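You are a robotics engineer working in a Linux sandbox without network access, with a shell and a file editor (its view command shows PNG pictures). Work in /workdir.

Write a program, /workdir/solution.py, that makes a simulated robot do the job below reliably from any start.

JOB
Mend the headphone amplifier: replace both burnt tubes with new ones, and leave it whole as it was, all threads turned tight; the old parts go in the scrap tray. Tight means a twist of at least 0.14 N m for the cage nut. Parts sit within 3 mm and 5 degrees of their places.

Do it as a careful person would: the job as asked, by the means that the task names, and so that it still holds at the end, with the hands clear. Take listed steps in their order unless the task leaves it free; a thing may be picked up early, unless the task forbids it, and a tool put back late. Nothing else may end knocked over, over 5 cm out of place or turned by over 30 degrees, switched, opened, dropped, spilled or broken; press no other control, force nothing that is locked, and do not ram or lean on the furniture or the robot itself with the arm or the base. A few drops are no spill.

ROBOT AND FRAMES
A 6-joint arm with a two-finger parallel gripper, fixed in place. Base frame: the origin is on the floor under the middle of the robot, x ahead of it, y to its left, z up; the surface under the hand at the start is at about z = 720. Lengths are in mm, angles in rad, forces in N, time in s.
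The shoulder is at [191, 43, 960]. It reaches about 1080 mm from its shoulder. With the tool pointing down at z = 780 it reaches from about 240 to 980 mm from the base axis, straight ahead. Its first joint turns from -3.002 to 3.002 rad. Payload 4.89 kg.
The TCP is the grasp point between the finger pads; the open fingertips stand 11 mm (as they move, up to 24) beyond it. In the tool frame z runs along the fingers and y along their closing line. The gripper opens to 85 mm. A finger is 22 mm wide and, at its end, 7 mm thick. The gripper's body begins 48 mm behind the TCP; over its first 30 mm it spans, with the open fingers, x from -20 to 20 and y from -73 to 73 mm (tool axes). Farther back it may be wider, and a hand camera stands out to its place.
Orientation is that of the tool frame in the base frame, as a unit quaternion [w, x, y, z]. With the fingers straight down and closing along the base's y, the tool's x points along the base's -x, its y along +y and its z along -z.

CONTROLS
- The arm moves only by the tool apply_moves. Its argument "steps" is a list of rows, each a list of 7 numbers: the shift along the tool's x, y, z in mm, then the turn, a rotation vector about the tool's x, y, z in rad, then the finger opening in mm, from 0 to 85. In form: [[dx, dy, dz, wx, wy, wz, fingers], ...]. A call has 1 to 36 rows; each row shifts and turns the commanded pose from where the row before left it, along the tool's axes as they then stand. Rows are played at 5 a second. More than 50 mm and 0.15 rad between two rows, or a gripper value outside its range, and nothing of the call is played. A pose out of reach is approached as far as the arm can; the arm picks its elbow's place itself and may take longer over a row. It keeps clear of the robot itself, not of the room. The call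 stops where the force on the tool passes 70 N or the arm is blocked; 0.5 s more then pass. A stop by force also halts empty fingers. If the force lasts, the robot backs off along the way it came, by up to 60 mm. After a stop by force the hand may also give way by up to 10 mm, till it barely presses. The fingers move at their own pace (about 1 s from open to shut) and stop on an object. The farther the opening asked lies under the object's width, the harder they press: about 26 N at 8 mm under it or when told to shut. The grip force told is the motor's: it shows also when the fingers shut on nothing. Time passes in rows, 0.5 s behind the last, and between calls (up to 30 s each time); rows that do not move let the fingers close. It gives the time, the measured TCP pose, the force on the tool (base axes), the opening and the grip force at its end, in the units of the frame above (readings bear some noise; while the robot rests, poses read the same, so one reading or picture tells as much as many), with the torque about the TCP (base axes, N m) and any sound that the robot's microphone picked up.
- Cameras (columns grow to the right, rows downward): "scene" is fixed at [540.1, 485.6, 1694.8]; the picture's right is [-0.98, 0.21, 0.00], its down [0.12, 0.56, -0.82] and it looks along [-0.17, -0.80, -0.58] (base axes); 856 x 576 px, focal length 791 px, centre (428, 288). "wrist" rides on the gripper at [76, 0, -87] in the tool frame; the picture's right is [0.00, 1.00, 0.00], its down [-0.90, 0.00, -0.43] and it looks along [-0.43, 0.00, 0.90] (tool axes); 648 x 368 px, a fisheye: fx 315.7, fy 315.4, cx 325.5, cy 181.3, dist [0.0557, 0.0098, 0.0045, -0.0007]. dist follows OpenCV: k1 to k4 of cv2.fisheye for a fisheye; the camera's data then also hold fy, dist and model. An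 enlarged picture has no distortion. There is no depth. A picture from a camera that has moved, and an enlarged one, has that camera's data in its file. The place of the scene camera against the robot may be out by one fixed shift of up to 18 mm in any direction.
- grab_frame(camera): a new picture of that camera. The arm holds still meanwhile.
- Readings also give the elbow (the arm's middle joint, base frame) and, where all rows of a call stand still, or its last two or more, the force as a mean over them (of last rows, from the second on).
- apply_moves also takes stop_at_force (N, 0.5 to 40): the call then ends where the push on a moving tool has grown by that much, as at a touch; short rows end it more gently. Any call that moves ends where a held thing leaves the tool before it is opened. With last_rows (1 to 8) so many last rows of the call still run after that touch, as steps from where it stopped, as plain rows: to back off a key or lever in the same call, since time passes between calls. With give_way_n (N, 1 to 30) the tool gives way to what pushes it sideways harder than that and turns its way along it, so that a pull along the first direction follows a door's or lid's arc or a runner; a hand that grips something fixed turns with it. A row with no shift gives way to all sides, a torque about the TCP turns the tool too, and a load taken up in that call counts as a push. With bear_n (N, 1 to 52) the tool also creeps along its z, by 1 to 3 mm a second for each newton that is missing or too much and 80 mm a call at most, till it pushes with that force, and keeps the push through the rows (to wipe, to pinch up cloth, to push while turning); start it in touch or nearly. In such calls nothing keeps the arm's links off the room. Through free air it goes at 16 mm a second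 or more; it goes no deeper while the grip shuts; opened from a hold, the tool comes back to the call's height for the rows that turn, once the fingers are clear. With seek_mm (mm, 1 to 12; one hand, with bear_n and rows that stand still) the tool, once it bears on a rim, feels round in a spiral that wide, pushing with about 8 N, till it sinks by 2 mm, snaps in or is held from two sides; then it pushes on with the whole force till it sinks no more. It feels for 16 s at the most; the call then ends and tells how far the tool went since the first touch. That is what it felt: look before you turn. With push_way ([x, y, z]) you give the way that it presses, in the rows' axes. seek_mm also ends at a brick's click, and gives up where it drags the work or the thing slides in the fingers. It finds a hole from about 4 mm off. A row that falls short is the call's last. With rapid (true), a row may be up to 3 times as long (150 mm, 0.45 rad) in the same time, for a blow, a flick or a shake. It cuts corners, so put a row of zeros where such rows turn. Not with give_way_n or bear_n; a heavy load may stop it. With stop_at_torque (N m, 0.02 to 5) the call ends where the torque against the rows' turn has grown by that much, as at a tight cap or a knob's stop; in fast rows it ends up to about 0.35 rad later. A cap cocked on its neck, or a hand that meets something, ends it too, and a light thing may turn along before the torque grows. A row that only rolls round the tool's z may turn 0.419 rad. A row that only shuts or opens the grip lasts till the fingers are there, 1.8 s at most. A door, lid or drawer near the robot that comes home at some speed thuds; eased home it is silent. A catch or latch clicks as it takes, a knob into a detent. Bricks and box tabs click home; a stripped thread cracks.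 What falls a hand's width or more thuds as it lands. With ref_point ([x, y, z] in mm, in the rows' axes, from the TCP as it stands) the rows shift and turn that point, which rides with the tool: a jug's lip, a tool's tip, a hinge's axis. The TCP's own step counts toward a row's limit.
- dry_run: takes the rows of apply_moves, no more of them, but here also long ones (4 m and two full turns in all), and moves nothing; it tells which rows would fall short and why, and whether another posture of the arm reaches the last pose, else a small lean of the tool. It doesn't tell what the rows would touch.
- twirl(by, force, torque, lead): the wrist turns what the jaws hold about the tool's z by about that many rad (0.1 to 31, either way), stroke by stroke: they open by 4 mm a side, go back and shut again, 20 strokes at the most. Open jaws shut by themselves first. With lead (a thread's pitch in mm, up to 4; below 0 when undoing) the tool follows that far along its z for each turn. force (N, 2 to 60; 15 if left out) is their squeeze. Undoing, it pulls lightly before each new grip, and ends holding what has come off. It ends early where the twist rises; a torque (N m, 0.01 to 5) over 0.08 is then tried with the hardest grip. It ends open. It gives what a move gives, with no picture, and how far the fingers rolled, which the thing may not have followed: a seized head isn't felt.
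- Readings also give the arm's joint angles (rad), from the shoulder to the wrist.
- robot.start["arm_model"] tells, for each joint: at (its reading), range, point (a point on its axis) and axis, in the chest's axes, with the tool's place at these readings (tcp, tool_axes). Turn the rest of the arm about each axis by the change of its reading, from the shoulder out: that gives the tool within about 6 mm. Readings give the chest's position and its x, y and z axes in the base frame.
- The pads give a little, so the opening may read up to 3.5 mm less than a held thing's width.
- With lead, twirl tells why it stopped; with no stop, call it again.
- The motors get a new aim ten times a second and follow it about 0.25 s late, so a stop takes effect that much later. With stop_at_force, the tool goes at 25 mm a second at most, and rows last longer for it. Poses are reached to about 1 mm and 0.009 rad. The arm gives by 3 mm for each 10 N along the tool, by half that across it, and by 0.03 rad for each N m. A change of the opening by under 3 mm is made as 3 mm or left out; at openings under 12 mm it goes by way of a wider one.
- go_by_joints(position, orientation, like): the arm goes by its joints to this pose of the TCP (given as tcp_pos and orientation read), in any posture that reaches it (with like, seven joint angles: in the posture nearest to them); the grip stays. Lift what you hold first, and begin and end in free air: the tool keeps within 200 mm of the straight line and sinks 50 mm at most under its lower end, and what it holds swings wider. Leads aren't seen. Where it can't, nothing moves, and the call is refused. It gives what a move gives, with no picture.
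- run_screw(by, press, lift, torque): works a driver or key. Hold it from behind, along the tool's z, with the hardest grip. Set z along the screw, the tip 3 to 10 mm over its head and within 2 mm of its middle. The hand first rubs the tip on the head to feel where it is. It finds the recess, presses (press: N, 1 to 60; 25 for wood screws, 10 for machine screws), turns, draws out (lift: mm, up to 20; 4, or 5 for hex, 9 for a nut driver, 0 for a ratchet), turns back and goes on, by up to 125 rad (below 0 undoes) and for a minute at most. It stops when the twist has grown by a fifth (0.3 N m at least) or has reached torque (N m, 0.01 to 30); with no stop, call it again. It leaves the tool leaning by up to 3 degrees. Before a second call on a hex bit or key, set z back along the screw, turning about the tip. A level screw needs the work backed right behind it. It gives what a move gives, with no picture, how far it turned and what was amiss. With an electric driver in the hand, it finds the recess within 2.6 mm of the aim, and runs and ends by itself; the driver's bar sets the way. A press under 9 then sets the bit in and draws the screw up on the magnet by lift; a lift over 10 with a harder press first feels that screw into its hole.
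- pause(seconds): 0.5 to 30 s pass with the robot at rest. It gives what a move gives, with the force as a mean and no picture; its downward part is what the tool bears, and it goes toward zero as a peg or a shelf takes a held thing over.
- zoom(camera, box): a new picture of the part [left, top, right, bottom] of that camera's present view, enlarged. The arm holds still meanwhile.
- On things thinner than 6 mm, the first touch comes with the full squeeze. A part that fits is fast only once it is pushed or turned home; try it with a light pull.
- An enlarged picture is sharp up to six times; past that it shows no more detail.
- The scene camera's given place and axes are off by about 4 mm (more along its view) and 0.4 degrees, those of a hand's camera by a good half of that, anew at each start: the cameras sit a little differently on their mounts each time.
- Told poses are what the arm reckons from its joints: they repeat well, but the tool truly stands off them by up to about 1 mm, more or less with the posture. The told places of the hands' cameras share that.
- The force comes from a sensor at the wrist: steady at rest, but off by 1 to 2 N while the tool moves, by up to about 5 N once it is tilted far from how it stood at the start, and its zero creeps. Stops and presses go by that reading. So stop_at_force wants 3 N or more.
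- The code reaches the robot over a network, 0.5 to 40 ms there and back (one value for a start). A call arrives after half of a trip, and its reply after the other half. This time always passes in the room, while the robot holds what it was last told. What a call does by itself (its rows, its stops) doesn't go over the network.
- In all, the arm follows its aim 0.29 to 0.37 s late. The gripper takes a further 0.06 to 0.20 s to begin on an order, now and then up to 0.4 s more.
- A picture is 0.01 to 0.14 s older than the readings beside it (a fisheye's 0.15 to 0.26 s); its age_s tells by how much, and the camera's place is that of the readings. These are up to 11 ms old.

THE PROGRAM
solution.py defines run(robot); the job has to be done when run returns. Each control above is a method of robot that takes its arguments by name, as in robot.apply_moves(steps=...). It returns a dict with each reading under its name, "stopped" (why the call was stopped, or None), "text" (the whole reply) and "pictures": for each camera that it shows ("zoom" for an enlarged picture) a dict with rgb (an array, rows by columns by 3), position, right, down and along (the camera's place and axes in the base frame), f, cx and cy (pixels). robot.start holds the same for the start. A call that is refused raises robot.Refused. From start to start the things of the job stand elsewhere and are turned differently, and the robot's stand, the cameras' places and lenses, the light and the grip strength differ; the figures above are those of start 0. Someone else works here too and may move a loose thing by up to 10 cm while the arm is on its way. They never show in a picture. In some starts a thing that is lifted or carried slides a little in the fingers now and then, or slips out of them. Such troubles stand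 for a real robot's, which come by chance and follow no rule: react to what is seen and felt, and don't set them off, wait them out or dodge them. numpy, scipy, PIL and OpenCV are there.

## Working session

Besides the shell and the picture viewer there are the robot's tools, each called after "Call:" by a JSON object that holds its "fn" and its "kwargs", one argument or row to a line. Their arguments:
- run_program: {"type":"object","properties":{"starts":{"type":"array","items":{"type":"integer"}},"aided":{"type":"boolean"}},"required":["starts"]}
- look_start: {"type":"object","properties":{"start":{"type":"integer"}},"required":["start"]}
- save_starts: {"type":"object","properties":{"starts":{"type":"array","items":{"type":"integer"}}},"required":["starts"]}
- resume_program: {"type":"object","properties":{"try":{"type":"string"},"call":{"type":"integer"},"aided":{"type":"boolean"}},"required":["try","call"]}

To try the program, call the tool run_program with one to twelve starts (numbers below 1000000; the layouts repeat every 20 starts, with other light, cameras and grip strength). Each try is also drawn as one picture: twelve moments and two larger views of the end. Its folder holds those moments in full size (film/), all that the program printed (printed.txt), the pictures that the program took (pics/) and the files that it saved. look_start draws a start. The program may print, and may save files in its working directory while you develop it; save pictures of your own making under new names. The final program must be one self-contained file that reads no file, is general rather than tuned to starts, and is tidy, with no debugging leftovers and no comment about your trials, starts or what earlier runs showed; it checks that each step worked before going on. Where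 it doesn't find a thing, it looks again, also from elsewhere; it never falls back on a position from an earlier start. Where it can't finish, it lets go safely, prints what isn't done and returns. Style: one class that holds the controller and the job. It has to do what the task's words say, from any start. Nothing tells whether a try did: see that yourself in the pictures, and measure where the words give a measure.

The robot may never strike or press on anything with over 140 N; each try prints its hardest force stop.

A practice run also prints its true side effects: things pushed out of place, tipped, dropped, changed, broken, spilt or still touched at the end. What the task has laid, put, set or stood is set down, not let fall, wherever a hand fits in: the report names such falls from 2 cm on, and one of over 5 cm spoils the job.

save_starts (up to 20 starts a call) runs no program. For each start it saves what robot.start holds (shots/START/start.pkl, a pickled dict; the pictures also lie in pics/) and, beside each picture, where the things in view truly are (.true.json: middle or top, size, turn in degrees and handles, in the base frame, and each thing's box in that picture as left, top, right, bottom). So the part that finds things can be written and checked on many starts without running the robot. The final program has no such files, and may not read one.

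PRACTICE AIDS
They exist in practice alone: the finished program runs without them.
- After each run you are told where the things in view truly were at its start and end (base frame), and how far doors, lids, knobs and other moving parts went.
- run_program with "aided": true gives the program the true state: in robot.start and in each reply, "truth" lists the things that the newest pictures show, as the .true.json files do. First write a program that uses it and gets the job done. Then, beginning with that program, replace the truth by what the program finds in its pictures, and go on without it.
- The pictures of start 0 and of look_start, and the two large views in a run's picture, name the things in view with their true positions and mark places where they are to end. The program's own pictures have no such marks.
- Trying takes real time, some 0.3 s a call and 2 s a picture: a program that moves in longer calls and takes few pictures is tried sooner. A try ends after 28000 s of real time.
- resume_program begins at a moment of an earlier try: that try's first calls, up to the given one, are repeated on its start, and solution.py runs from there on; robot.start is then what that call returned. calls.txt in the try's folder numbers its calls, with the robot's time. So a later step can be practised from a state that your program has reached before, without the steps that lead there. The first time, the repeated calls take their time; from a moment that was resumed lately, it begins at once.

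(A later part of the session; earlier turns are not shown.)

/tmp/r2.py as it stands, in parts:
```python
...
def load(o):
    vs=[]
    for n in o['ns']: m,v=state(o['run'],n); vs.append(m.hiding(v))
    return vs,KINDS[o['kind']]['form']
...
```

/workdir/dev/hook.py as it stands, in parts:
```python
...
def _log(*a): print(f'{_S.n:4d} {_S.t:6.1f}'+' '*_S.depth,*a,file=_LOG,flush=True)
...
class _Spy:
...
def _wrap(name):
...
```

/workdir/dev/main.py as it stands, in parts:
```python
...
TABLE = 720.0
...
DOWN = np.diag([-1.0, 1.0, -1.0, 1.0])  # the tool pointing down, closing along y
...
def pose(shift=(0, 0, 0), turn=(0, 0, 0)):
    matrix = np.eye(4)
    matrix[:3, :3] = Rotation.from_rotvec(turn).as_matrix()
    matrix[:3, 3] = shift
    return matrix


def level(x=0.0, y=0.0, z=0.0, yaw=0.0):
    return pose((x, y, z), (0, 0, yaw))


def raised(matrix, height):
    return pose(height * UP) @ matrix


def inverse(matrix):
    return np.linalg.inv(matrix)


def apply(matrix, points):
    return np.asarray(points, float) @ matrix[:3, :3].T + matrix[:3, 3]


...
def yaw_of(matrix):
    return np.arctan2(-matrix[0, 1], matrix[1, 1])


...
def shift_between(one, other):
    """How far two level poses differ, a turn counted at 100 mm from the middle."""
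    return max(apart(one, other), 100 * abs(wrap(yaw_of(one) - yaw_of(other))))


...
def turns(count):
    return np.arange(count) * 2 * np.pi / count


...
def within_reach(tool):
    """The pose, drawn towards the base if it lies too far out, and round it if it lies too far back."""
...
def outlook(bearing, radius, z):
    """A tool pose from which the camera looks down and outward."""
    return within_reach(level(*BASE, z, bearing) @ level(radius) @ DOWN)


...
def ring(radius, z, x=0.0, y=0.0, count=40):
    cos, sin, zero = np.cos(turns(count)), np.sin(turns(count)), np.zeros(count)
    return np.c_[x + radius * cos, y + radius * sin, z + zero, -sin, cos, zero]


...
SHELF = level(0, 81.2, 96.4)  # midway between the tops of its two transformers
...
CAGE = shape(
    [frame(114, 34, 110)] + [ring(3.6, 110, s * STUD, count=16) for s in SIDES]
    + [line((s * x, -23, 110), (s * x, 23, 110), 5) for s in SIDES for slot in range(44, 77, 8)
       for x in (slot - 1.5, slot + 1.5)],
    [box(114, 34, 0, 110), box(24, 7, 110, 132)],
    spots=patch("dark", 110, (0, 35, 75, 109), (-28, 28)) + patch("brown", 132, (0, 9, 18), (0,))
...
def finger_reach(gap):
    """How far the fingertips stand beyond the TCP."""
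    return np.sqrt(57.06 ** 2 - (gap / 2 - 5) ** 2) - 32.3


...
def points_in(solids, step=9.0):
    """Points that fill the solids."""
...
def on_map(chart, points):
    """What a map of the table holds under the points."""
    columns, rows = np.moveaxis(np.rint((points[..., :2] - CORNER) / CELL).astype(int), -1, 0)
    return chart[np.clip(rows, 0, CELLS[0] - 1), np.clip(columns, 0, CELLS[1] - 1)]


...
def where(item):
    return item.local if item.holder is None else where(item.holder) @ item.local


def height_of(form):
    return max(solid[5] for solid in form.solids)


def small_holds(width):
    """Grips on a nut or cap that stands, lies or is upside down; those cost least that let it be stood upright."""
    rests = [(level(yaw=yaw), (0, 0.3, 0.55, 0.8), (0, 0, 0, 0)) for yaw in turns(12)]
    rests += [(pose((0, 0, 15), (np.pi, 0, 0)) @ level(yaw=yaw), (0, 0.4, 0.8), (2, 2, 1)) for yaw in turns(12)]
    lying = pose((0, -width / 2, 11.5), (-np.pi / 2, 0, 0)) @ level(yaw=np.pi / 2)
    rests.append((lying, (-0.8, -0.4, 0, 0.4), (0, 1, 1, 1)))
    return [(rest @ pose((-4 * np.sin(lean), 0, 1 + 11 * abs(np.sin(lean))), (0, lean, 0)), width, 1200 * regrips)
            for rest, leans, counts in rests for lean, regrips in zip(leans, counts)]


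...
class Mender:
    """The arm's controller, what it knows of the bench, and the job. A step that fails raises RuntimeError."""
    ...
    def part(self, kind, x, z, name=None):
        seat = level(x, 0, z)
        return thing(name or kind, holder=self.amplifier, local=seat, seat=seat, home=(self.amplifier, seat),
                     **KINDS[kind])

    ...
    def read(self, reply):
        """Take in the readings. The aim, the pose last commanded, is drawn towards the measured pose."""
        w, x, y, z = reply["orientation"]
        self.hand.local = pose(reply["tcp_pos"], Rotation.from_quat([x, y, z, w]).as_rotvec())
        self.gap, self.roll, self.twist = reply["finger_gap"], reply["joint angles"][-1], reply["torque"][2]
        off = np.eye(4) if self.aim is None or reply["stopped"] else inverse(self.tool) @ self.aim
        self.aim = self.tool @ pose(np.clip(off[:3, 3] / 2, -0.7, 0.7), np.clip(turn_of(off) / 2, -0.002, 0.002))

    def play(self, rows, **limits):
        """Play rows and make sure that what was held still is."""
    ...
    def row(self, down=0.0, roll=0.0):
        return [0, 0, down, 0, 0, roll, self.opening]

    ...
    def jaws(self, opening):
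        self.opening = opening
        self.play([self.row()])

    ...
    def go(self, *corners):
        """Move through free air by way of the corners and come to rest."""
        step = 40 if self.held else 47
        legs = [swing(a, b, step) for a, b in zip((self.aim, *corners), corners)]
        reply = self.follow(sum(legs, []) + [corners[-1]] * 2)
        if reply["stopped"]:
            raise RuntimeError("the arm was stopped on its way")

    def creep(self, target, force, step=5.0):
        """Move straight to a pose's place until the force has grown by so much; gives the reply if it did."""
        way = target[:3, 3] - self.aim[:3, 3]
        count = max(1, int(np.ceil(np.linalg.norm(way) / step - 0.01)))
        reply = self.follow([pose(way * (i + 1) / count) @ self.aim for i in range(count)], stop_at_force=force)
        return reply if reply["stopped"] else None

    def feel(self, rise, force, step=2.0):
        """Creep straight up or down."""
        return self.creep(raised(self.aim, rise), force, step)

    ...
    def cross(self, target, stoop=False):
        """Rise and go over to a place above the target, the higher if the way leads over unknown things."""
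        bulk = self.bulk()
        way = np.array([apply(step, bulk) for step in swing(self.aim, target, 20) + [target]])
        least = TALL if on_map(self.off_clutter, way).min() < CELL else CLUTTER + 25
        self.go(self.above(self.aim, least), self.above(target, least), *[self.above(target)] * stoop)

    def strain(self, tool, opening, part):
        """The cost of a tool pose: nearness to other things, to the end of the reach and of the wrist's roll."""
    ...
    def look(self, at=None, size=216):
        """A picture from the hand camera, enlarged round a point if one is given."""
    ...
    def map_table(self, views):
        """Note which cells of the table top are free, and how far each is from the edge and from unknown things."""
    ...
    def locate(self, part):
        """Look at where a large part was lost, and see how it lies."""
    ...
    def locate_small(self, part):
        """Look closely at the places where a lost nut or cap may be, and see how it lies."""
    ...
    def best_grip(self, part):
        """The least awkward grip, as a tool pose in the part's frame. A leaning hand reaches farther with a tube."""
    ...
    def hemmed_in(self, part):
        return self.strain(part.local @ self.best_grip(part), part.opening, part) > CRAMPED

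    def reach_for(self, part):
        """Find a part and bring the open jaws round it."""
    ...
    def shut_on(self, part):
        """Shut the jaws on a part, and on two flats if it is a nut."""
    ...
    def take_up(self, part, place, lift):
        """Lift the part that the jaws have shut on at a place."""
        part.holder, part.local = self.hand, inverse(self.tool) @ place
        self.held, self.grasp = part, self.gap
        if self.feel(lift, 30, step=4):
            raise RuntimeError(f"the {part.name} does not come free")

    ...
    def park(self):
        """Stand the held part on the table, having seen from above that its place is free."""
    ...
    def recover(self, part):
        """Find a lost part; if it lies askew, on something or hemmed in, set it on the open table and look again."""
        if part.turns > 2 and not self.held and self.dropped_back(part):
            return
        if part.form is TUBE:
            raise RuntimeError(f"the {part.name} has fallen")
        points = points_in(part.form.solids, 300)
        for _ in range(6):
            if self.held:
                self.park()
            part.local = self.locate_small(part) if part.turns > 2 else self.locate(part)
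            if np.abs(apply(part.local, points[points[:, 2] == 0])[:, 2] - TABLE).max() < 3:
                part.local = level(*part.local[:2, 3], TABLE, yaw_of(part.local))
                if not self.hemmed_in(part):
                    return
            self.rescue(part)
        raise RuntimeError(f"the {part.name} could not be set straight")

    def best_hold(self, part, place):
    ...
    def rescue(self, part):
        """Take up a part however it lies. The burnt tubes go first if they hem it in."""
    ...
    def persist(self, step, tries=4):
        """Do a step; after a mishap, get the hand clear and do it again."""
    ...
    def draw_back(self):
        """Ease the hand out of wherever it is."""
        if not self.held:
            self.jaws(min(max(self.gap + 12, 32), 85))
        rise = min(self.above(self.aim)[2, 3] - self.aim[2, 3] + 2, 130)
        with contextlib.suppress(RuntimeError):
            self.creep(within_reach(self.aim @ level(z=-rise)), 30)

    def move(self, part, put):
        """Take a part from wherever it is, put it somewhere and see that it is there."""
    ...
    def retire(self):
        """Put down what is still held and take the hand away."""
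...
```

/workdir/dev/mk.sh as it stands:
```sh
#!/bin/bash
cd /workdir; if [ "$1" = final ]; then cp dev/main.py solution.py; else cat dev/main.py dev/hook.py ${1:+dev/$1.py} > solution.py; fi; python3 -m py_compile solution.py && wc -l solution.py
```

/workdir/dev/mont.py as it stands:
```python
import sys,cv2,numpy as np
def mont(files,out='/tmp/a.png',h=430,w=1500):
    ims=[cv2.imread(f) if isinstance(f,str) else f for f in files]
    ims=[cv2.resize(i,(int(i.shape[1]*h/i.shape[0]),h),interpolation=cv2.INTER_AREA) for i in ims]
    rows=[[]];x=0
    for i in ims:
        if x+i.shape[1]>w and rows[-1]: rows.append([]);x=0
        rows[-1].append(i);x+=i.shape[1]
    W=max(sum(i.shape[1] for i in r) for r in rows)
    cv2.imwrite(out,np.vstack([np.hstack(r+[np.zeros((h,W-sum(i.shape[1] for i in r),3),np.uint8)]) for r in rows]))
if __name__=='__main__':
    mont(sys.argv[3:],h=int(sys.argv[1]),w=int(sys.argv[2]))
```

View /workdir/runs/038_start429/film.png

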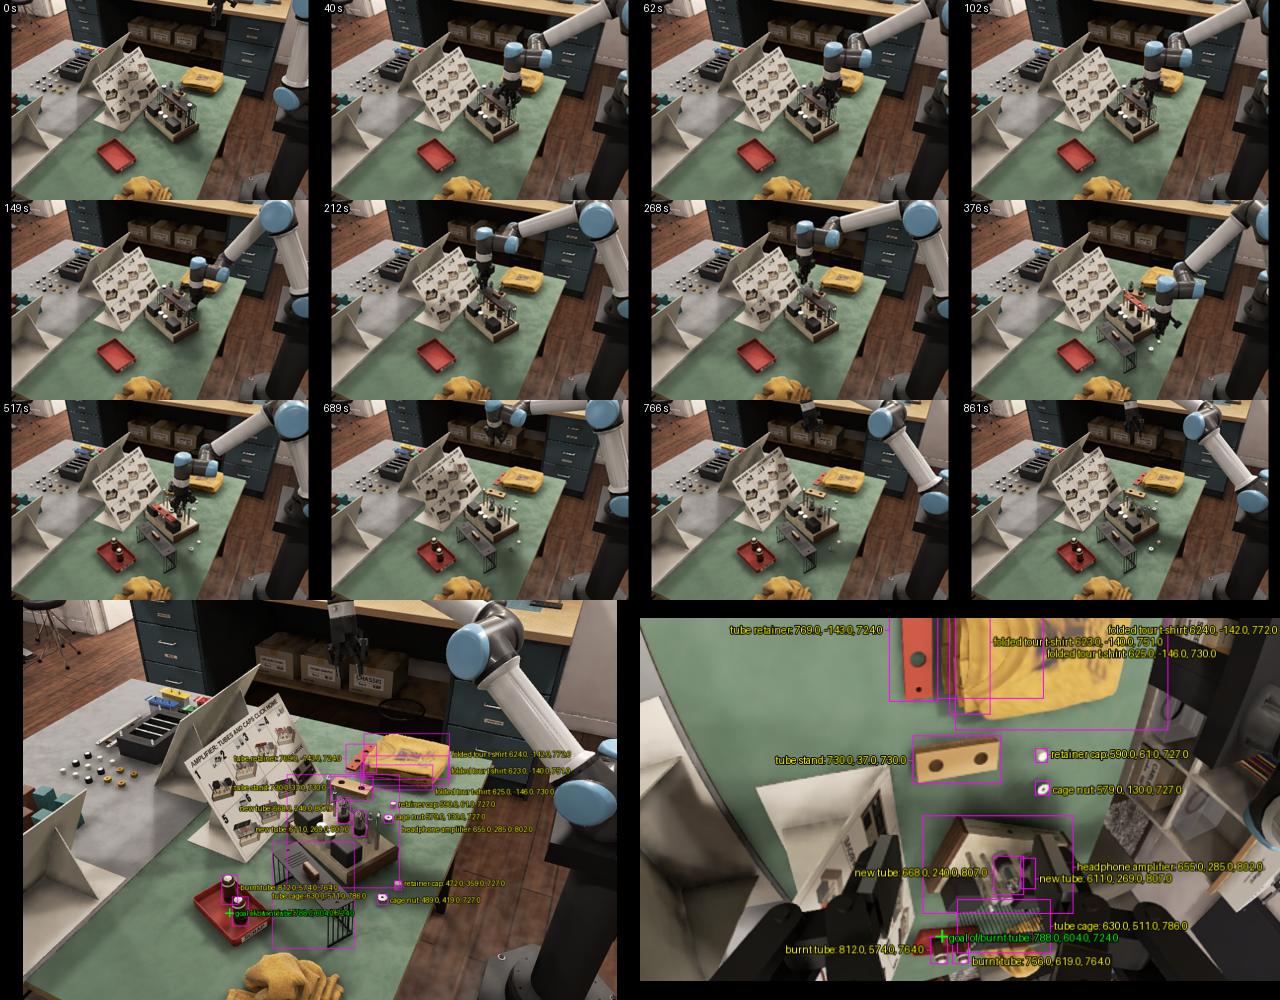

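```bash
cd /workdir; python3 - <<'E'
import json,glob,os,numpy as np
for f in sorted(glob.glob('runs/038_start429/pics/*.json')):
    n=os.path.basename(f)[:-5]
    if int(n[:3])>=205:
        d=json.load(open(f)); print(n,[round(x) for x in d['position']],end=' | ')
E
```

```text
205_zoom [695, 473, 997] | 208_wrist [645, 254, 1015] | 210_zoom [645, 254, 1009] | 218_wrist [525, 24, 1017] | 225_zoom [524, 24, 879] | 227_wrist [634, 260, 1014] | 229_zoom [636, 259, 1009] | 236_wrist [397, 381, 1015] | 243_zoom [397, 380, 879] | 245_wrist [572, 291, 1014] | 247_zoom [573, 292, 994] | 253_wrist [608, 363, 1014] | 260_zoom [609, 362, 969] | 262_wrist [665, 191, 994] | 264_zoom [664, 191, 962] | 271_wrist [747, 518, 1030] | 279_wrist [573, 238, 996] | 281_zoom [573, 237, 963] | 287_wrist [708, 554, 1030] | 295_wrist [645, 100, 1013] | 297_zoom [645, 96, 947] | 304_wrist [544, 305, 1053] | 306_zoom [544, 305, 967] | 310_zoom [542, 304, 928] | 313_zoom [543, 305, 968] | 323_zoom [542, 305, 986] | 325_wrist [667, 42, 992] | 327_zoom [667, 42, 925] | 334_wrist [573, 237, 1030] | 336_zoom [573, 237, 943] | 343_zoom [554, 231, 963] | 345_wrist [608, 363, 1014] | 347_zoom [608, 363, 965] | 356_zoom [729, 442, 1146] | 359_zoom [553, 386, 1147] | 361_zoom [608, 200, 1147] | 363_zoom [786, 247, 1146] | 372_wrist [840, -205, 1130] | 377_zoom [892, -256, 1146] | 379_zoom [719, -191, 1146] | 381_zoom [784, -6, 1146] | 383_zoom [954, -62, 1146] | 393_zoom [817, -270, 1145] | 395_zoom [646, -197, 1146] | 397_zoom [718, -16, 1146] | 399_zoom [891, -81, 1146] | 408_zoom [815, -268, 1147] | 410_zoom [645, -195, 1147] | 412_zoom [718, -14, 1146] | 414_zoom [892, -81, 1146] | 423_zoom [892, -82, 1146] | 425_zoom [719, -15, 1147] | 427_zoom [646, -196, 1147] | 429_zoom [816, -268, 1147] | 438_zoom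 [816, -268, 1146] | 440_zoom [645, -196, 1146] | 442_zoom [719, -15, 1147] | 444_zoom [892, -81, 1146] | 453_zoom [893, -81, 1146] | 455_zoom [719, -16, 1147] | 457_zoom [646, -196, 1147] | 459_zoom [816, -268, 1147] | 
```

```bash
cd /workdir && P=runs/038_start429/pics; python3 dev/mont.py 400 1650 $P/347_zoom.png $P/356_zoom.png $P/361_zoom.png $P/372_wrist.png $P/377_zoom.png $P/381_zoom.png $P/393_zoom.png $P/397_zoom.png $P/459_zoom.png $P/004_wrist.png; sed -n 305,375p runs/038_start429/calls.txt | awk '{printf "%s %s %s | ",$1,$2,substr($4,1,5)}'
```

```text
305 561.8 apply | 306 564.1 apply | 307 565.5 apply | 308 566.9 apply | 309 567.7 apply | 310 571.5 apply | 311 571.6 zoom | 312 575.2 apply | 313 575.3 zoom | 314 579.1 apply | 315 579.2 zoom | 316 582.9 apply | 317 582.9 zoom | 318 593.4 apply | 319 594.8 apply | 320 597.4 apply | 321 599.8 apply | 322 601.2 apply | 323 606.9 apply | 324 612.0 apply | 325 612.0 grab_ | 326 613.7 apply | 327 615.1 apply | 328 616.0 apply | 329 618.0 apply | 330 618.0 zoom | 331 621.7 apply | 332 621.7 zoom | 333 625.6 apply | 334 625.6 zoom | 335 629.3 apply | 336 629.3 zoom | 337 644.5 apply | 338 645.3 apply | 339 647.7 apply | 340 650.1 apply | 341 652.4 apply | 342 653.6 apply | 343 659.4 apply | 344 663.0 apply | 345 663.1 zoom | 346 666.7 apply | 347 666.8 zoom | 348 670.6 apply | 349 670.7 zoom | 350 674.3 apply | 351 674.4 zoom | 352 689.0 apply | 353 690.3 apply | 354 692.7 apply | 355 694.3 apply | 356 695.5 apply | 357 701.4 apply | 358 705.2 apply | 359 705.2 zoom | 360 708.9 apply | 361 708.9 zoom | 362 712.8 apply | 363 712.8 zoom | 364 716.5 apply | 365 716.5 zoom | 366 726.9 apply | 367 729.3 apply | 368 731.8 apply | 369 734.0 apply | 370 735.2 apply | 371 741.1 apply | 372 745.1 apply | 373 745.1 zoom |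 374 748.8 apply | 375 748.8 zoom | [ WARN:0@0.118] global loadsave.cpp:275 findDecoder imread_('runs/038_start429/pics/004_wrist.png'): can't open/read file: check file path/integrity
Traceback (most recent call last):
  File "/workdir/dev/mont.py", line 12, in <module>
    mont(sys.argv[3:],h=int(sys.argv[1]),w=int(sys.argv[2]))
    ~~~~^^^^^^^^^^^^^^^^^^^^^^^^^^^^^^^^^^^^^^^^^^^^^^^^^^^^
  File "/workdir/dev/mont.py", line 4, in mont
    ims=[cv2.resize(i,(int(i.shape[1]*h/i.shape[0]),h),interpolation=cv2.INTER_AREA) for i in ims]
                           ^^^^^^^
AttributeError: 'NoneType' object has no attribute 'shape'
```

View /tmp/a.png

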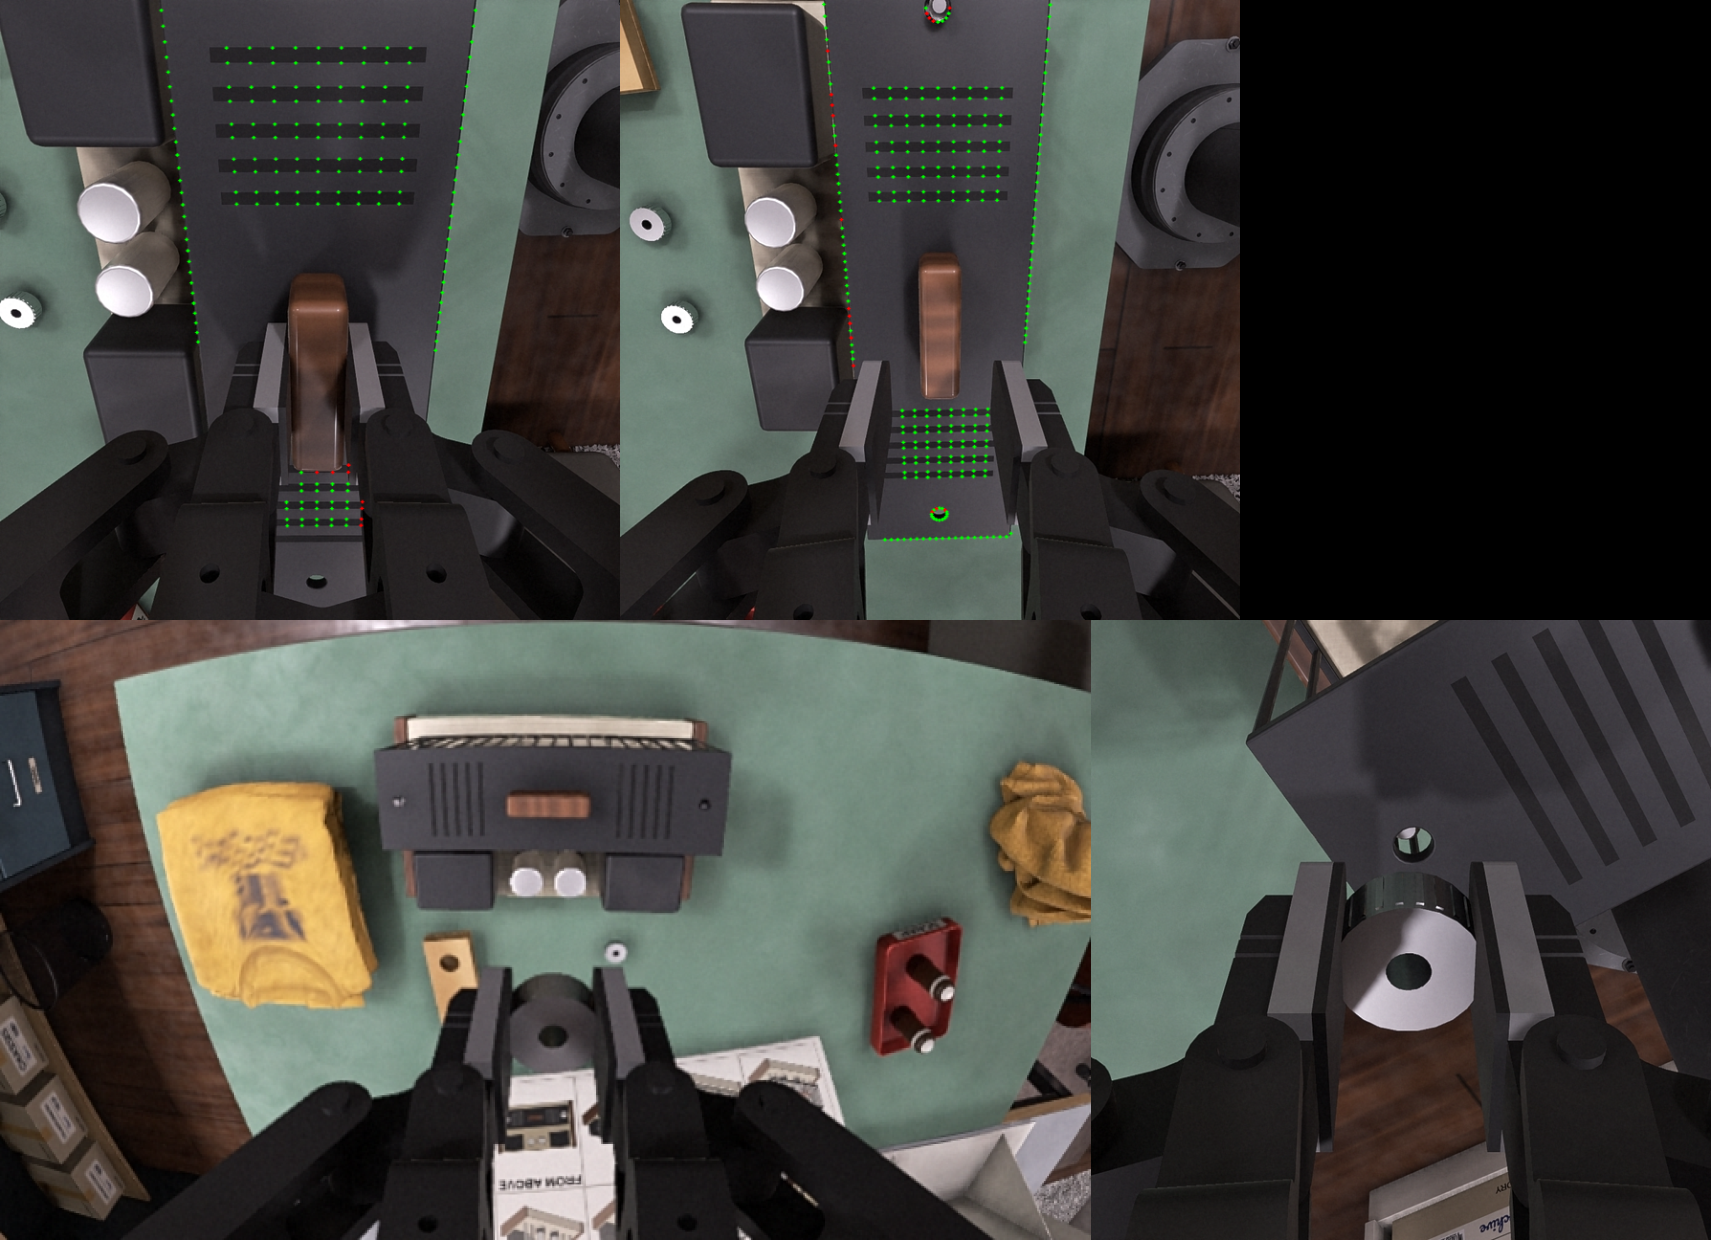

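```bash
cd /workdir && P=runs/038_start429/pics; python3 dev/mont.py 400 1650 $P/347_zoom.png $P/356_zoom.png $P/361_zoom.png $P/363_zoom.png $P/372_wrist.png $P/377_zoom.png $P/381_zoom.png $P/393_zoom.png $P/397_zoom.png $P/459_zoom.png; ls $P | head -16 | tr '\n' ' '
```

```text
000_scene.json 000_scene.png 000_wrist.json 000_wrist.png 003_wrist.json 003_wrist.png 006_wrist.json 006_wrist.png 008_wrist.json 008_wrist.png 011_wrist.json 011_wrist.png 013_zoom.json 013_zoom.png 016_zoom.json 016_zoom.png 
```

View /tmp/a.png

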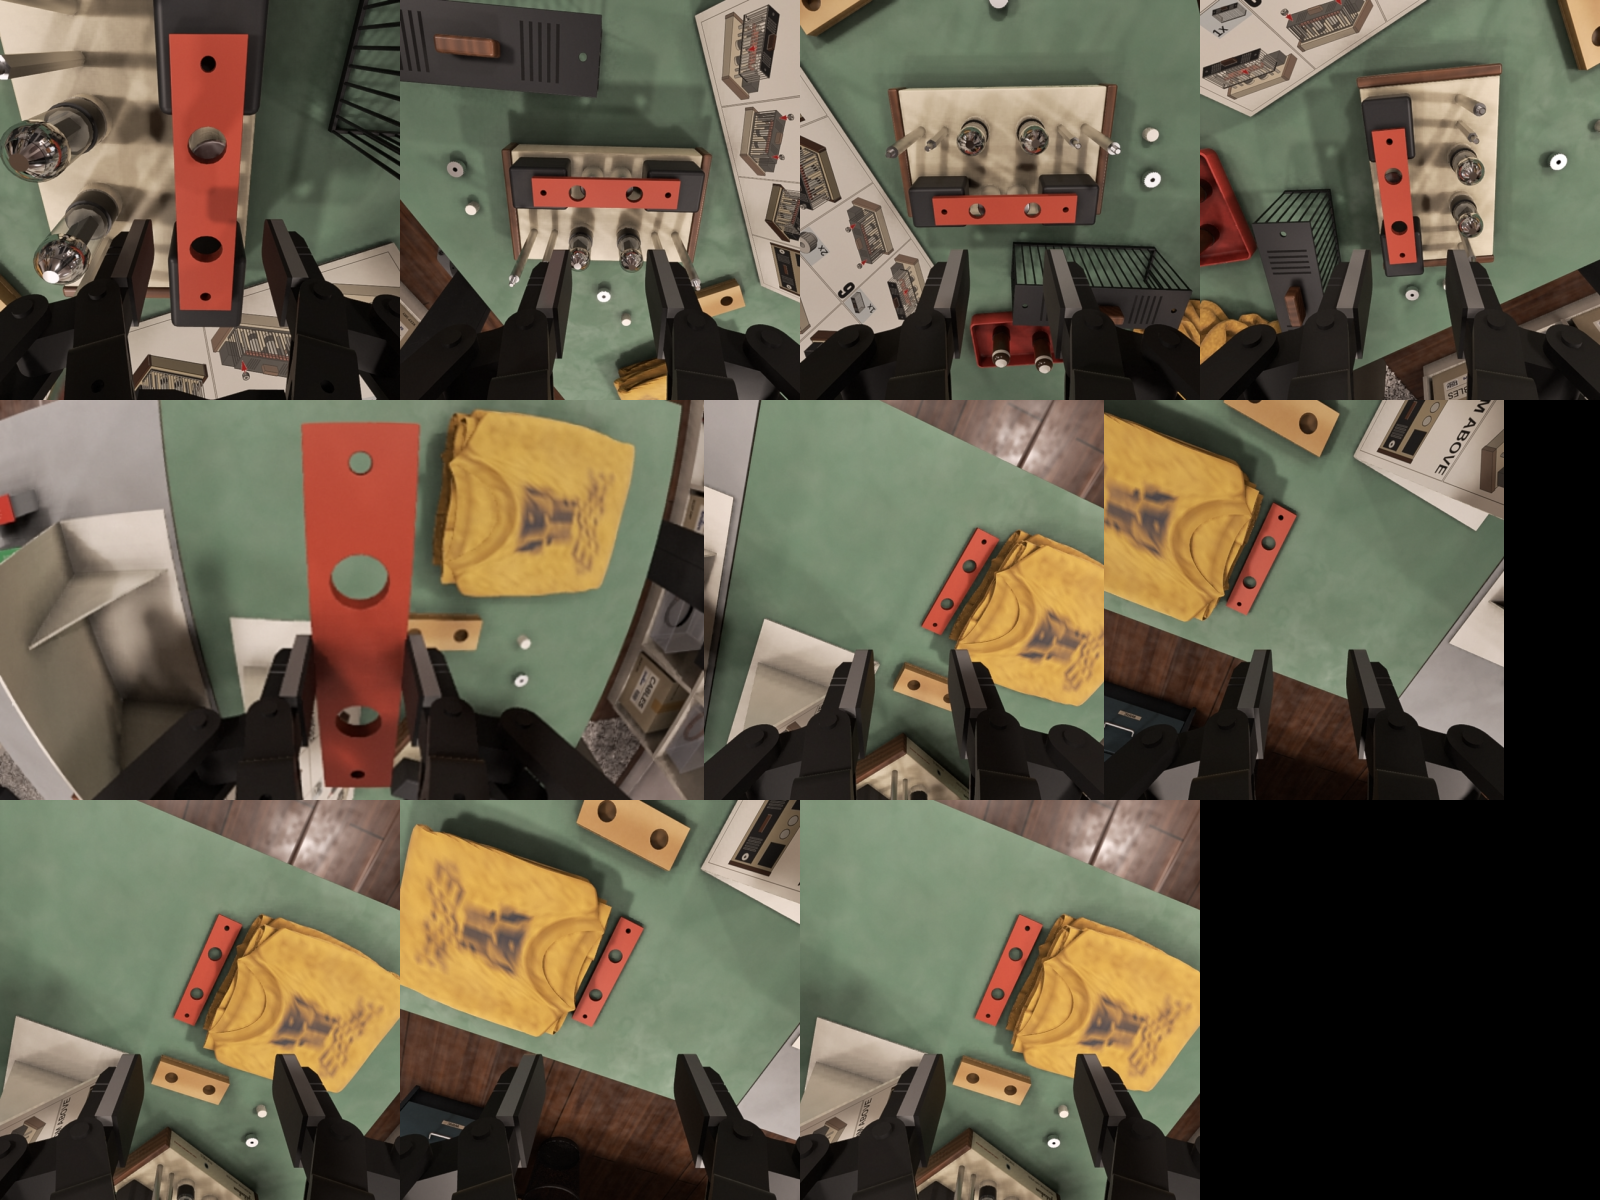

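```bash
cd /workdir && python3 - <<'E'
s=open('dev/main.py').read()
def rep(a,b):
    global s
    assert s.count(a)==1,a
    s=s.replace(a,b)
rep('''        points = points_in(part.form.solids, 300)
        for _ in range(6):
            if self.held:
                self.park()
            part.local = self.locate_small(part) if part.turns > 2 else self.locate(part)
            if np.abs(apply(part.local, points[points[:, 2] == 0])[:, 2] - TABLE).max() < 3:
                part.local = level(*part.local[:2, 3], TABLE, yaw_of(part.local))
                if not self.hemmed_in(part):
                    return
            self.rescue(part)
        raise RuntimeError(f"the {part.name} could not be set straight")
''','''        rests = [self.amplifier.local @ rest for rest in (part.seat, SHELF) if part.turns < 3]
        for attempt in range(6):
            if self.held:
                self.park()
            part.local = self.locate_small(part) if part.turns > 2 else self.locate(part)
            if any(shift_between(rest, part.local) < 10 and stands_level(part, rest[2, 3]) for rest in rests):
                part.holder, part.local = self.amplifier, inverse(self.amplifier.local) @ part.local
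                return
            on_table = stands_level(part, TABLE)
            if on_table and not self.hemmed_in(part):
                return
            if on_table and part is self.retainer and not attempt:
                self.slide_clear(part)
            else:
                self.rescue(part)
        raise RuntimeError(f"the {part.name} could not be set straight")

    def slide_clear(self, part):
        """Press the shut fingertips on a flat part and slide it over the table to where the jaws have room."""
        grip = self.best_grip(part)

        def cost(shift):
            tools = [pose(share * shift) @ part.local @ level(x) @ grip for x in (-70, 0, 70) for share in (0.5, 1)]
            return sum(self.strain(tool, part.opening, part) + 50 * max(60 - on_map(self.inland, tool[:3, 3]), 0)
                       for tool in tools)

        shift = min(ring(70, 0, count=12)[:, :3], key=cost)
        target = min((part.local @ level(z=height_of(part.form) + finger_reach(0), yaw=yaw) @ DOWN for yaw in turns(4)),
                     key=lambda tool: self.strain(tool, 0, part))
        self.opening = 0
        self.cross(target)
        self.go(within_reach(raised(target, 150)))
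        if not self.creep(raised(target, 15), 6) and self.feel(-20, 4) and self.tool[2, 3] - target[2, 3] < 4:
            self.play([self.row(2.5)])
            self.creep(pose(shift) @ self.aim, 18)
            part.local = pose(shift) @ part.local
        self.draw_back()
''')
rep('''def small_holds(width):
''','''def stands_level(part, z):
    """Tells whether a loose part stands level at a height, and if so takes the rest of its tilt for error."""
    points = points_in(part.form.solids, 300)
    flat = np.abs(apply(part.local, points[points[:, 2] == 0])[:, 2] - z).max() < 3
    if flat:
        part.local = level(*part.local[:2, 3], z, yaw_of(part.local))
    return flat


def small_holds(width):
''')
open('dev/main.py','w').write(s)
E
cat > dev/res429.py <<'E'

_wrap('slide_clear'); _wrap('tipped')
def _slip(m,part,rise):
    """let the part go a little above its rest, as a slip would"""
    m.reach_for(part); place=where(part); m.shut_on(part); m.take_up(part,place,rise)
    m.held=None; part.holder,part.local,part.lost=None,where(part),True
    m.jaws(m.gap+14); m.draw_back(); _log('LET FALL',part.name)
def run(robot):
    r=_Spy(robot); st=dict(r.pause(seconds=0.5)); st['pictures']=r.grab_frame(camera='wrist')['pictures']; st['tcp_pos0']=0; r.start=st
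    m=Mender(r); R=np.radians
    try:
        for t in m.new: t.holder,t.local=m.amplifier,t.seat
        for t,y in zip(m.burnt,(35,-35)): t.holder,t.local=m.tray,level(0,y,4)
        for t,p in zip([m.cage,m.retainer,*m.caps,*m.nuts],[(630,511,-30),(769,-143,-94),(590,61,0),(472,359,0),(579,130,0),(489,419,0)]):
            t.holder,t.local=None,level(p[0],p[1],TABLE,R(p[2]))
        m.amplifier.local=level(640,255,TABLE,R(-27)); m.tray.local=level(788,604,TABLE,R(-112)); m.stand.local=level(730,37,TABLE,R(-92))
        views=[]; m.go(within_reach(raised(m.aim,max(0,1200-m.aim[2,3]))))
        for b in (-0.1,0.4,0.85):
            m.go(outlook(b,640,1230)); views.append(m.look())
        m.map_table(views); m.persist(m.calibrate)
        m.retainer.lost=True
        m.move(m.retainer,m.shelve); _log('==== SHELVED')
        _slip(m,m.retainer,14); m.move(m.retainer,m.mount_part); _log('==== MOUNTED')
        _slip(m,m.retainer,8); m.move(m.retainer,m.mount_part); _log('==== MOUNTED AGAIN')
        m.move(m.cage,m.mount_part)
        _slip(m,m.cage,8); m.move(m.cage,m.park); _log('==== CAGE PARKED')
        m.retire()
    except Exception: _log(_tb.format_exc()); print(_tb.format_exc()[-600:])
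E
dev/mk.sh res429; awk 'length>120' dev/main.py
```

```text
1745 solution.py
```

Call:
{"fn": "resume_program", "kwargs": {
  "try": "038_start429",
  "call": 336,
  "aided": true
}}

```text
start 429: the program ran to its end; ended at 1163 s after 264 calls; force stops 0; side effects: ha cage is still touched; picture: runs/039_start429/film.png
truly, at the start (base frame, mm): headphone amplifier middle [655.0, 285.0, 802.0], turned -27.0 degrees; tube retainer middle [640.0, 255.0, 848.0], turned -27.0 degrees; tube cage middle [640.0, 255.0, 833.0], turned -27.0 degrees; new tube middle [697.0, 38.0, 770.0], turned -92.0 degrees; new tube middle [763.0, 35.0, 770.0], turned -92.0 degrees; cage nut middle [552.0, 300.0, 885.0], turned -27.0 degrees; cage nut middle [728.0, 210.0, 885.0], turned -27.0 degrees; burnt tube middle [612.0, 269.0, 807.0], turned -27.0 degrees; burnt tube middle [669.0, 240.0, 807.0], turned -27.0 degrees; scrap tray top [788.0, 604.0, 724.0], turned -112.0 degrees; folded tour t-shirt middle [631.0, -141.0, 772.0], turned -90.0 degrees; folded tour t-shirt middle [627.0, -139.0, 751.0], turned -89.0 degrees; folded tour t-shirt middle [627.0, -145.0, 730.0], turned -91.0 degrees
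truly, at the end (base frame, mm): headphone amplifier middle [655.0, 285.0, 802.0], turned -27.0 degrees; tube retainer middle [640.0, 255.0, 848.0], turned -27.0 degrees; tube cage middle [510.0, 567.0, 787.0], turned -15.0 degrees; new tube middle [611.0, 269.0, 807.0], turned -72.0 degrees; retainer cap middle [590.0, 61.0, 727.0], turned -150.0 degrees; retainer cap middle [472.0, 359.0, 727.0], turned -16.0 degrees; cage nut middle [579.0, 130.0, 727.0], turned -129.0 degrees; cage nut middle [489.0, 419.0, 727.0], turned -98.0 degrees; burnt tube middle [756.0, 619.0, 764.0], turned -142.0 degrees; burnt tube middle [812.0, 574.0, 764.0], turned -24.0 degrees; scrap tray top [788.0, 604.0, 724.0], turned -112.0 degrees; tour t-shirt middle [570.0, 762.0, 757.0], its own corners (two of the hem, then the upper outer ends) [[560.0, 678.0, 722.0], [543.0, 770.0, 722.0], [671.0, 779.0, 721.0], [495.0, 705.0, 721.0]], the middle of its top edge [639.0, 850.0, 727.0], 17% lying open; scrap tray middle [788.0, 604.0, 734.0], turned -112.0 degrees
Trying again: the jaws did not get hold of the retainer.
Trying again: the cage did not come to stand.
Trying again: the cage did not come to stand.
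Trying again: the cage did not come to stand.
Trying again: the cage did not come to stand.
Trying again: the cage did not come to stand.
Trying again: the cage did not come to stand.
Trying again: the cage did not come to stand.
ist(step, 8)
    ~~~~~~~~~~~~^^^^^^^^^
  File "solution.py", line 1555, in persist
    return step()
  File "solution.py", line 1578, in step
    put()
    ~~~^^
  File "solution.py", line 1660, in g
    try: r=f(self,*a,**k)
           ~^^^^^^^^^^^^^
  File "solution.py", line 1311, in park
    self.set_down(None, place)
    ~~~~~~~~~~~~~^^^^^^^^^^^^^
  File "solution.py", line 1660, in g
    try: r=f(self,*a,**k)
           ~^^^^^^^^^^^^^
  File "solution.py", line 1296, in set_down
    raise RuntimeError(f"the {part.name} did not come to stand")
RuntimeError: the cage did not come to stand
```

```bash
cd /workdir; L=runs/039_start429/log.txt; grep -n -E "====|LET FALL|LOCATED|MISHAP|HOLD|> (slide_clear|rescue|recover|park|shelve|mount_part|pick) " $L | cut -c1-200 | head -60; echo; awk '/> slide_clear/{f=1} f{print; if(++n>14) exit}' $L | cut -c1-170
```

```text
15:  15  657.6 > recover retainer
22:  23  675.0  LOCATED retainer [ 769.5  -141.37  722.9 ] (769.5 -141.4 718.9 y-93.4 t0.3) amp [ 294.47 -296.54    2.9 ] ([769.0, -143.0, 724.0], -94.0, 180) axis [ 0. -0.  1.]
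23:  23  675.0  > slide_clear retainer
37:  37  713.8  LOCATED retainer [ 769.61 -141.5   723.12] (769.7 -141.5 719.1 y-93.4 t1.5) amp [ 294.62 -296.61    3.12] ([769.0, -143.0, 724.0], -94.0, 180) axis [-0.03 -0.    1.  ]
38:  37  713.8  > rescue retainer
39:  37  713.8   HOLD [70. -1. -2.] [-0.3  0. ] 43 lean 0.30 cost 3437
44:  41  730.3   MISHAP the jaws did not get hold of the retainer
61:  43  737.4 > recover retainer
68:  51  752.7  LOCATED retainer [ 769.46 -141.37  723.35] (769.5 -141.4 719.3 y-93.4 t0.2) amp [ 294.43 -296.56    3.35] ([769.0, -143.0, 724.0], -94.0, 180) axis [-0. -0.  1.]
69:  51  752.7  > slide_clear retainer
85:  67  796.3  LOCATED retainer [ 836.79 -142.    723.23] (836.7 -142.0 719.2 y-97.1 t0.8) amp [ 354.85 -266.84    3.23] ([837.0, -143.0, 724.0], -97.0, 180) axis [ 0.01 -0.    1.  ]
86:  67  796.3 > pick retainer
120:  85  832.2 ==== SHELVED
142:  98  850.2 LET FALL retainer
143:  98  850.2 > recover retainer
150: 106  865.3  LOCATED retainer [679.95 331.05 819.46] (680.0 331.1 815.5 y-26.0 t0.9) amp [ 1.98 85.1  99.46] ([680.0, 330.0, 820.0], -26.0, 180) axis [-0.01 -0.01  1.  ]
151: 106  865.3 > pick retainer
197: 125  895.0 ==== MOUNTED
217: 136  911.2 LET FALL retainer
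218: 136  911.2 > recover retainer
225: 144  924.5  LOCATED retainer [639.67 256.27 847.86] (639.7 256.3 843.9 y-26.8 t0.3) amp [ -0.56   0.19 127.86] ([639.0, 255.0, 848.0], -27.0, 180) axis [ 0. -0.  1.]
226: 144  924.5 > pick retainer
274: 165  957.4 ==== MOUNTED AGAIN
275: 165  957.4 > pick cage
357: 201 1008.5 LET FALL cage
358: 201 1008.5 > recover cage
365: 209 1023.6  LOCATED cage [641.41 258.65 833.1 ] (642.8 261.8 767.2 y-26.8 t3.0) amp [ -0.05   3.42 113.1 ] ([641.0, 257.0, 834.0], -27.0, 2) axis [-0.02 -0.05  1.  ]
366: 209 1023.6 > pick cage
388: 222 1057.2   MISHAP the cage did not come to stand
410: 228 1072.2   MISHAP the cage did not come to stand
432: 234 1087.3   MISHAP the cage did not come to stand
454: 240 1102.6   MISHAP the cage did not come to stand
476: 246 1117.5   MISHAP the cage did not come to stand
498: 252 1132.3   MISHAP the cage did not come to stand
520: 258 1147.6   MISHAP the cage did not come to stand
542: 264 1162.8   MISHAP the cage did not come to stand
558:    _slip(m,m.cage,8); m.move(m.cage,m.park); _log('==== CAGE PARKED')

  23  675.0  > slide_clear retainer
  24  682.2   . 7  [769.8, -141.5, 1042.1] F [-0.2, -0.4, 0.1] Tz 0.0 g 0.0 j7 -1.897  
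  25  684.3   . 7  [769.7, -140.8, 903.2] F [0.0, -0.1, 0.4] Tz 0.0 g 0.0 j7 -1.897  
  26  690.5   . 28 {'stop_at_force': 6} [770.0, -140.8, 768.1] F [-0.2, 0.5, 0.1] Tz 0.0 g 0.0 j7 -1.897  
  27  692.2   . 10 {'stop_at_force': 4} [770.1, -140.9, 760.5] F [0.1, 0.1, 1.2] Tz 0.02 g 0.0 j7 -1.897 in row 6: the force on the tool changed by as much as was asked; 
  27  692.2   > draw_back
  28  693.6    . 1  [770.2, -141.0, 761.9] F [0.9, 0.1, 3.9] Tz -0.01 g 32.0 j7 -1.899  
  29  699.4    . 26 {'stop_at_force': 30} [769.5, -141.4, 890.6] F [0.1, 0.2, 0.1] Tz -0.02 g 32.0 j7 -1.899  
  29  699.4  > locate retainer
  30  702.4   . 12  [789.0, -197.1, 1059.6] F [-0.1, 0.5, 0.0] Tz 0.01 g 32.0 j7 -2.36  
  32  706.1   . 15  [714.3, -165.1, 1059.6] F [0.4, 0.1, 0.4] Tz 0.0 g 32.0 j7 -0.859  
  34  710.0   . 16  [746.7, -85.4, 1059.0] F [0.1, -0.2, 0.2] Tz -0.01 g 32.0 j7 0.862  
  36  713.8   . 15  [823.2, -115.3, 1059.7] F [0.0, 0.2, 0.0] Tz 0.01 g 32.0 j7 2.36  
  37  713.8   fit v37 n355 q0.90 (769.5 -141.5 727.1 y-93.4 t1.5) d [-0.08  0.11  0.39] [-1.02 -0.24  0.05] col 0.85
  37  713.8  LOCATED retainer [ 769.61 -141.5   723.12] (769.7 -141.5 719.1 y-93.4 t1.5) amp [ 294.62 -296.61    3.12] ([769.0, -143.0, 724.0], -94.0, 180) axis [-0.03 -0
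```

```bash
cd /workdir && L=runs/039_start429/log.txt; awk '/LET FALL cage/{f=1} f{print; if(++n>75) exit}' $L | grep -v "fit v" | cut -c1-175
```

```text
 201 1008.5 LET FALL cage
 201 1008.5 > recover cage
 201 1008.5  > locate cage
 202 1012.4   . 16  [671.3, 307.4, 1060.2] F [0.0, 0.3, 0.0] Tz -0.01 g 40.6 j7 2.365  
 204 1016.0   . 15  [590.5, 290.3, 1060.8] F [-0.1, 0.2, -0.3] Tz 0.0 g 40.6 j7 0.874  
 206 1019.9   . 16  [608.1, 205.4, 1061.2] F [0.0, 0.3, -0.5] Tz 0.0 g 40.6 j7 -0.876  
 208 1023.6   . 15  [689.1, 220.4, 1060.6] F [0.0, 0.0, -0.2] Tz 0.01 g 40.6 j7 -2.368  
 209 1023.6  LOCATED cage [641.41 258.65 833.1 ] (642.8 261.8 767.2 y-26.8 t3.0) amp [ -0.05   3.42 113.1 ] ([641.0, 257.0, 834.0], -27.0, 2) axis [-0.02 -0.05  1.  ]
 209 1023.6 > pick cage
 209 1023.6  > reach_for cage
 210 1032.0   . 7  [643.3, 262.3, 941.8] F [0.3, -0.3, 0.2] Tz -0.01 g 36.3 j7 -2.464  
 210 1032.0   > find amplifier
 211 1032.0    > confirm amplifier  (639.9 255.6 720.0 y-26.8 t0.0)
 211 1032.0    < confirm True
 212 1033.9   . 5  [642.7, 261.6, 954.4] F [-0.2, 0.1, -0.1] Tz -0.01 g 36.3 j7 -2.464  
 212 1033.9   > inspect cage
 213 1033.9   > settle (640.6 256.9 930.3 y153.4 t0.0)
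 214 1035.7    . 5  [641.0, 257.1, 930.1] F [0.1, 0.0, 0.0] Tz 0.01 g 36.3 j7 -2.471  
 214 1035.7   < miss [ 0.4   0.16 -0.16]
 215 1037.7   . 7 {'stop_at_force': 6} [640.6, 256.8, 902.7] F [0.1, -0.1, -0.4] Tz 0.0 g 36.3 j7 -2.471  
 216 1039.1  . 1  [640.0, 255.6, 902.6] F [-2.3, -3.5, 0.8] Tz -0.03 g 14.0 j7 -2.471  
 217 1046.3  . 33 {'stop_at_force': 30} [640.5, 256.8, 1031.6] F [0.1, 0.0, -3.0] Tz -0.02 g 14.0 j7 -2.473  
 217 1046.3 > park
 218 1050.1  . 15  [509.2, 569.3, 1038.4] F [0.0, -0.1, -2.4] Tz 0.0 g 14.0 j7 -2.157  
 219 1050.1  > set_down  (510.0 570.0 720.0 y-15.0 t0.0)
 220 1052.4   . 7  [510.0, 568.1, 945.7] F [0.0, 0.6, -2.3] Tz 0.01 g 14.0 j7 -2.159  
 221 1055.8   . 14 {'stop_at_force': 8} [509.8, 568.7, 876.9] F [0.0, 0.3, -2.3] Tz 0.02 g 14.0 j7 -2.159  
 222 1057.2   . 21 {'stop_at_force': 4} [509.6, 568.7, 873.1] F [-0.1, -0.1, -2.3] Tz 0.01 g 14.0 j7 -2.159 in row 4: the force on the tool changed by as much as was asked; th
 222 1057.2   MISHAP the cage did not come to stand
 222 1057.2     T headphone amplifier [655.0, 285.0, 802.0] -27.0 0 [720.0, 884.0]
 222 1057.2     T tube retainer [640.0, 255.0, 848.0] -27.0 180 [844.0, 852.0]
 222 1057.2     T tube cage [509.0, 566.0, 788.0] -15.0 3 [720.0, 855.0]
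 222 1057.2     T new tube [611.0, 269.0, 807.0] -72.0 0 [767.0, 847.0]
 222 1057.2     T new tube [668.0, 240.0, 807.0] -87.0 0 [767.0, 847.0]
 222 1057.2     T retainer cap [590.0, 61.0, 727.0] -150.0 0 [720.0, 735.0]
 222 1057.2     T retainer cap [472.0, 359.0, 727.0] -16.0 0 [720.0, 735.0]
 222 1057.2     T cage nut [579.0, 130.0, 727.0] -129.0 0 [720.0, 735.0]
 222 1057.2     T cage nut [489.0, 419.0, 727.0] -98.0 0 [720.0, 735.0]
 222 1057.2     T burnt tube [756.0, 619.0, 764.0] -142.0 0 [724.0, 804.0]
 222 1057.2     T burnt tube [812.0, 574.0, 764.0] -24.0 0 [724.0, 804.0]
 222 1057.2     T scrap tray [788.0, 604.0, 734.0] -112.0 0 []
 222 1057.2     T scrap tray [788.0, 604.0, 734.0] -112.0 0 [720.0, 748.0]
 222 1057.2 > draw_back
 223 1063.0  . 26 {'stop_at_force': 30} [509.3, 568.7, 1002.7] F [0.0, -0.1, -2.5] Tz 0.0 g 14.0 j7 -2.159  
 223 1063.0 > park
 224 1065.0  . 6  [509.5, 568.2, 1038.6] F [-0.4, 0.2, -2.7] Tz -0.02 g 14.0 j7 -2.171  
 225 1065.0  > set_down  (510.0 570.0 720.0 y-15.0 t0.0)
 226 1067.3   . 7  [509.3, 568.1, 945.9] F [0.1, 0.0, -2.5] Tz 0.0 g 14.0 j7 -2.159  
 227 1070.7   . 14 {'stop_at_force': 8} [509.7, 567.5, 876.7] F [0.0, 0.0, -2.5] Tz 0.01 g 14.0 j7 -2.161  
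 228 1072.2   . 21 {'stop_at_force': 4} [509.5, 567.4, 872.9] F [0.0, 0.2, -2.3] Tz 0.0 g 14.0 j7 -2.161 in row 5: the force on the tool changed by as much as was asked; th 
 228 1072.2   MISHAP the cage did not come to stand
 228 1072.2     T headphone amplifier [655.0, 285.0, 802.0] -27.0 0 [720.0, 884.0]
 228 1072.2     T tube retainer [640.0, 255.0, 848.0] -27.0 180 [844.0, 852.0]
 228 1072.2     T tube cage [510.0, 565.0, 787.0] -15.0 2 [720.0, 855.0]
 228 1072.2     T new tube [611.0, 269.0, 807.0] -72.0 0 [767.0, 847.0]
 228 1072.2     T new tube [668.0, 240.0, 807.0] -87.0 0 [767.0, 847.0]
 228 1072.2     T retainer cap [590.0, 61.0, 727.0] -150.0 0 [720.0, 735.0]
 228 1072.2     T retainer cap [472.0, 359.0, 727.0] -16.0 0 [720.0, 735.0]
 228 1072.2     T cage nut [579.0, 130.0, 727.0] -129.0 0 [720.0, 735.0]
 228 1072.2     T cage nut [489.0, 419.0, 727.0] -98.0 0 [720.0, 735.0]
 228 1072.2     T burnt tube [756.0, 619.0, 764.0] -142.0 0 [724.0, 804.0]
 228 1072.2     T burnt tube [812.0, 574.0, 764.0] -24.0 0 [724.0, 804.0]
 228 1072.2     T scrap tray [788.0, 604.0, 734.0] -112.0 0 []
 228 1072.2     T scrap tray [788.0, 604.0, 734.0] -112.0 0 [720.0, 748.0]
 228 1072.2 > draw_back
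 229 1078.0  . 26 {'stop_at_force': 30} [509.6, 568.3, 1002.8] F [0.0, 0.2, -3.0] Tz -0.01 g 14.0 j7 -2.159  
 229 1078.0 > park
 230 1080.1  . 6  [509.6, 568.5, 1038.5] F [0.2, -0.2, -2.6] Tz -0.01 g 14.0 j7 -2.161  
 231 1080.1  > set_down  (510.0 570.0 720.0 y-15.0 t0.0)
 232 1082.4   . 7  [509.5, 568.6, 945.9] F [0.0, 0.5, -2.6] Tz 0.0 g 14.0 j7 -2.161  
 233 1085.8   . 14 {'stop_at_force': 8} [510.2, 568.3, 877.3] F [-0.1, 0.0, -2.4] Tz 0.0 g 14.0 j7 -2.161  
 234 1087.3   . 21 {'stop_at_force': 4} [509.5, 567.8, 872.8] F [-0.1, 0.2, -1.8] Tz 0.0 g 14.0 j7 -2.161 in row 5: the force on the tool changed by as much as was asked; th 
 234 1087.3   MISHAP the cage did not come to stand
```

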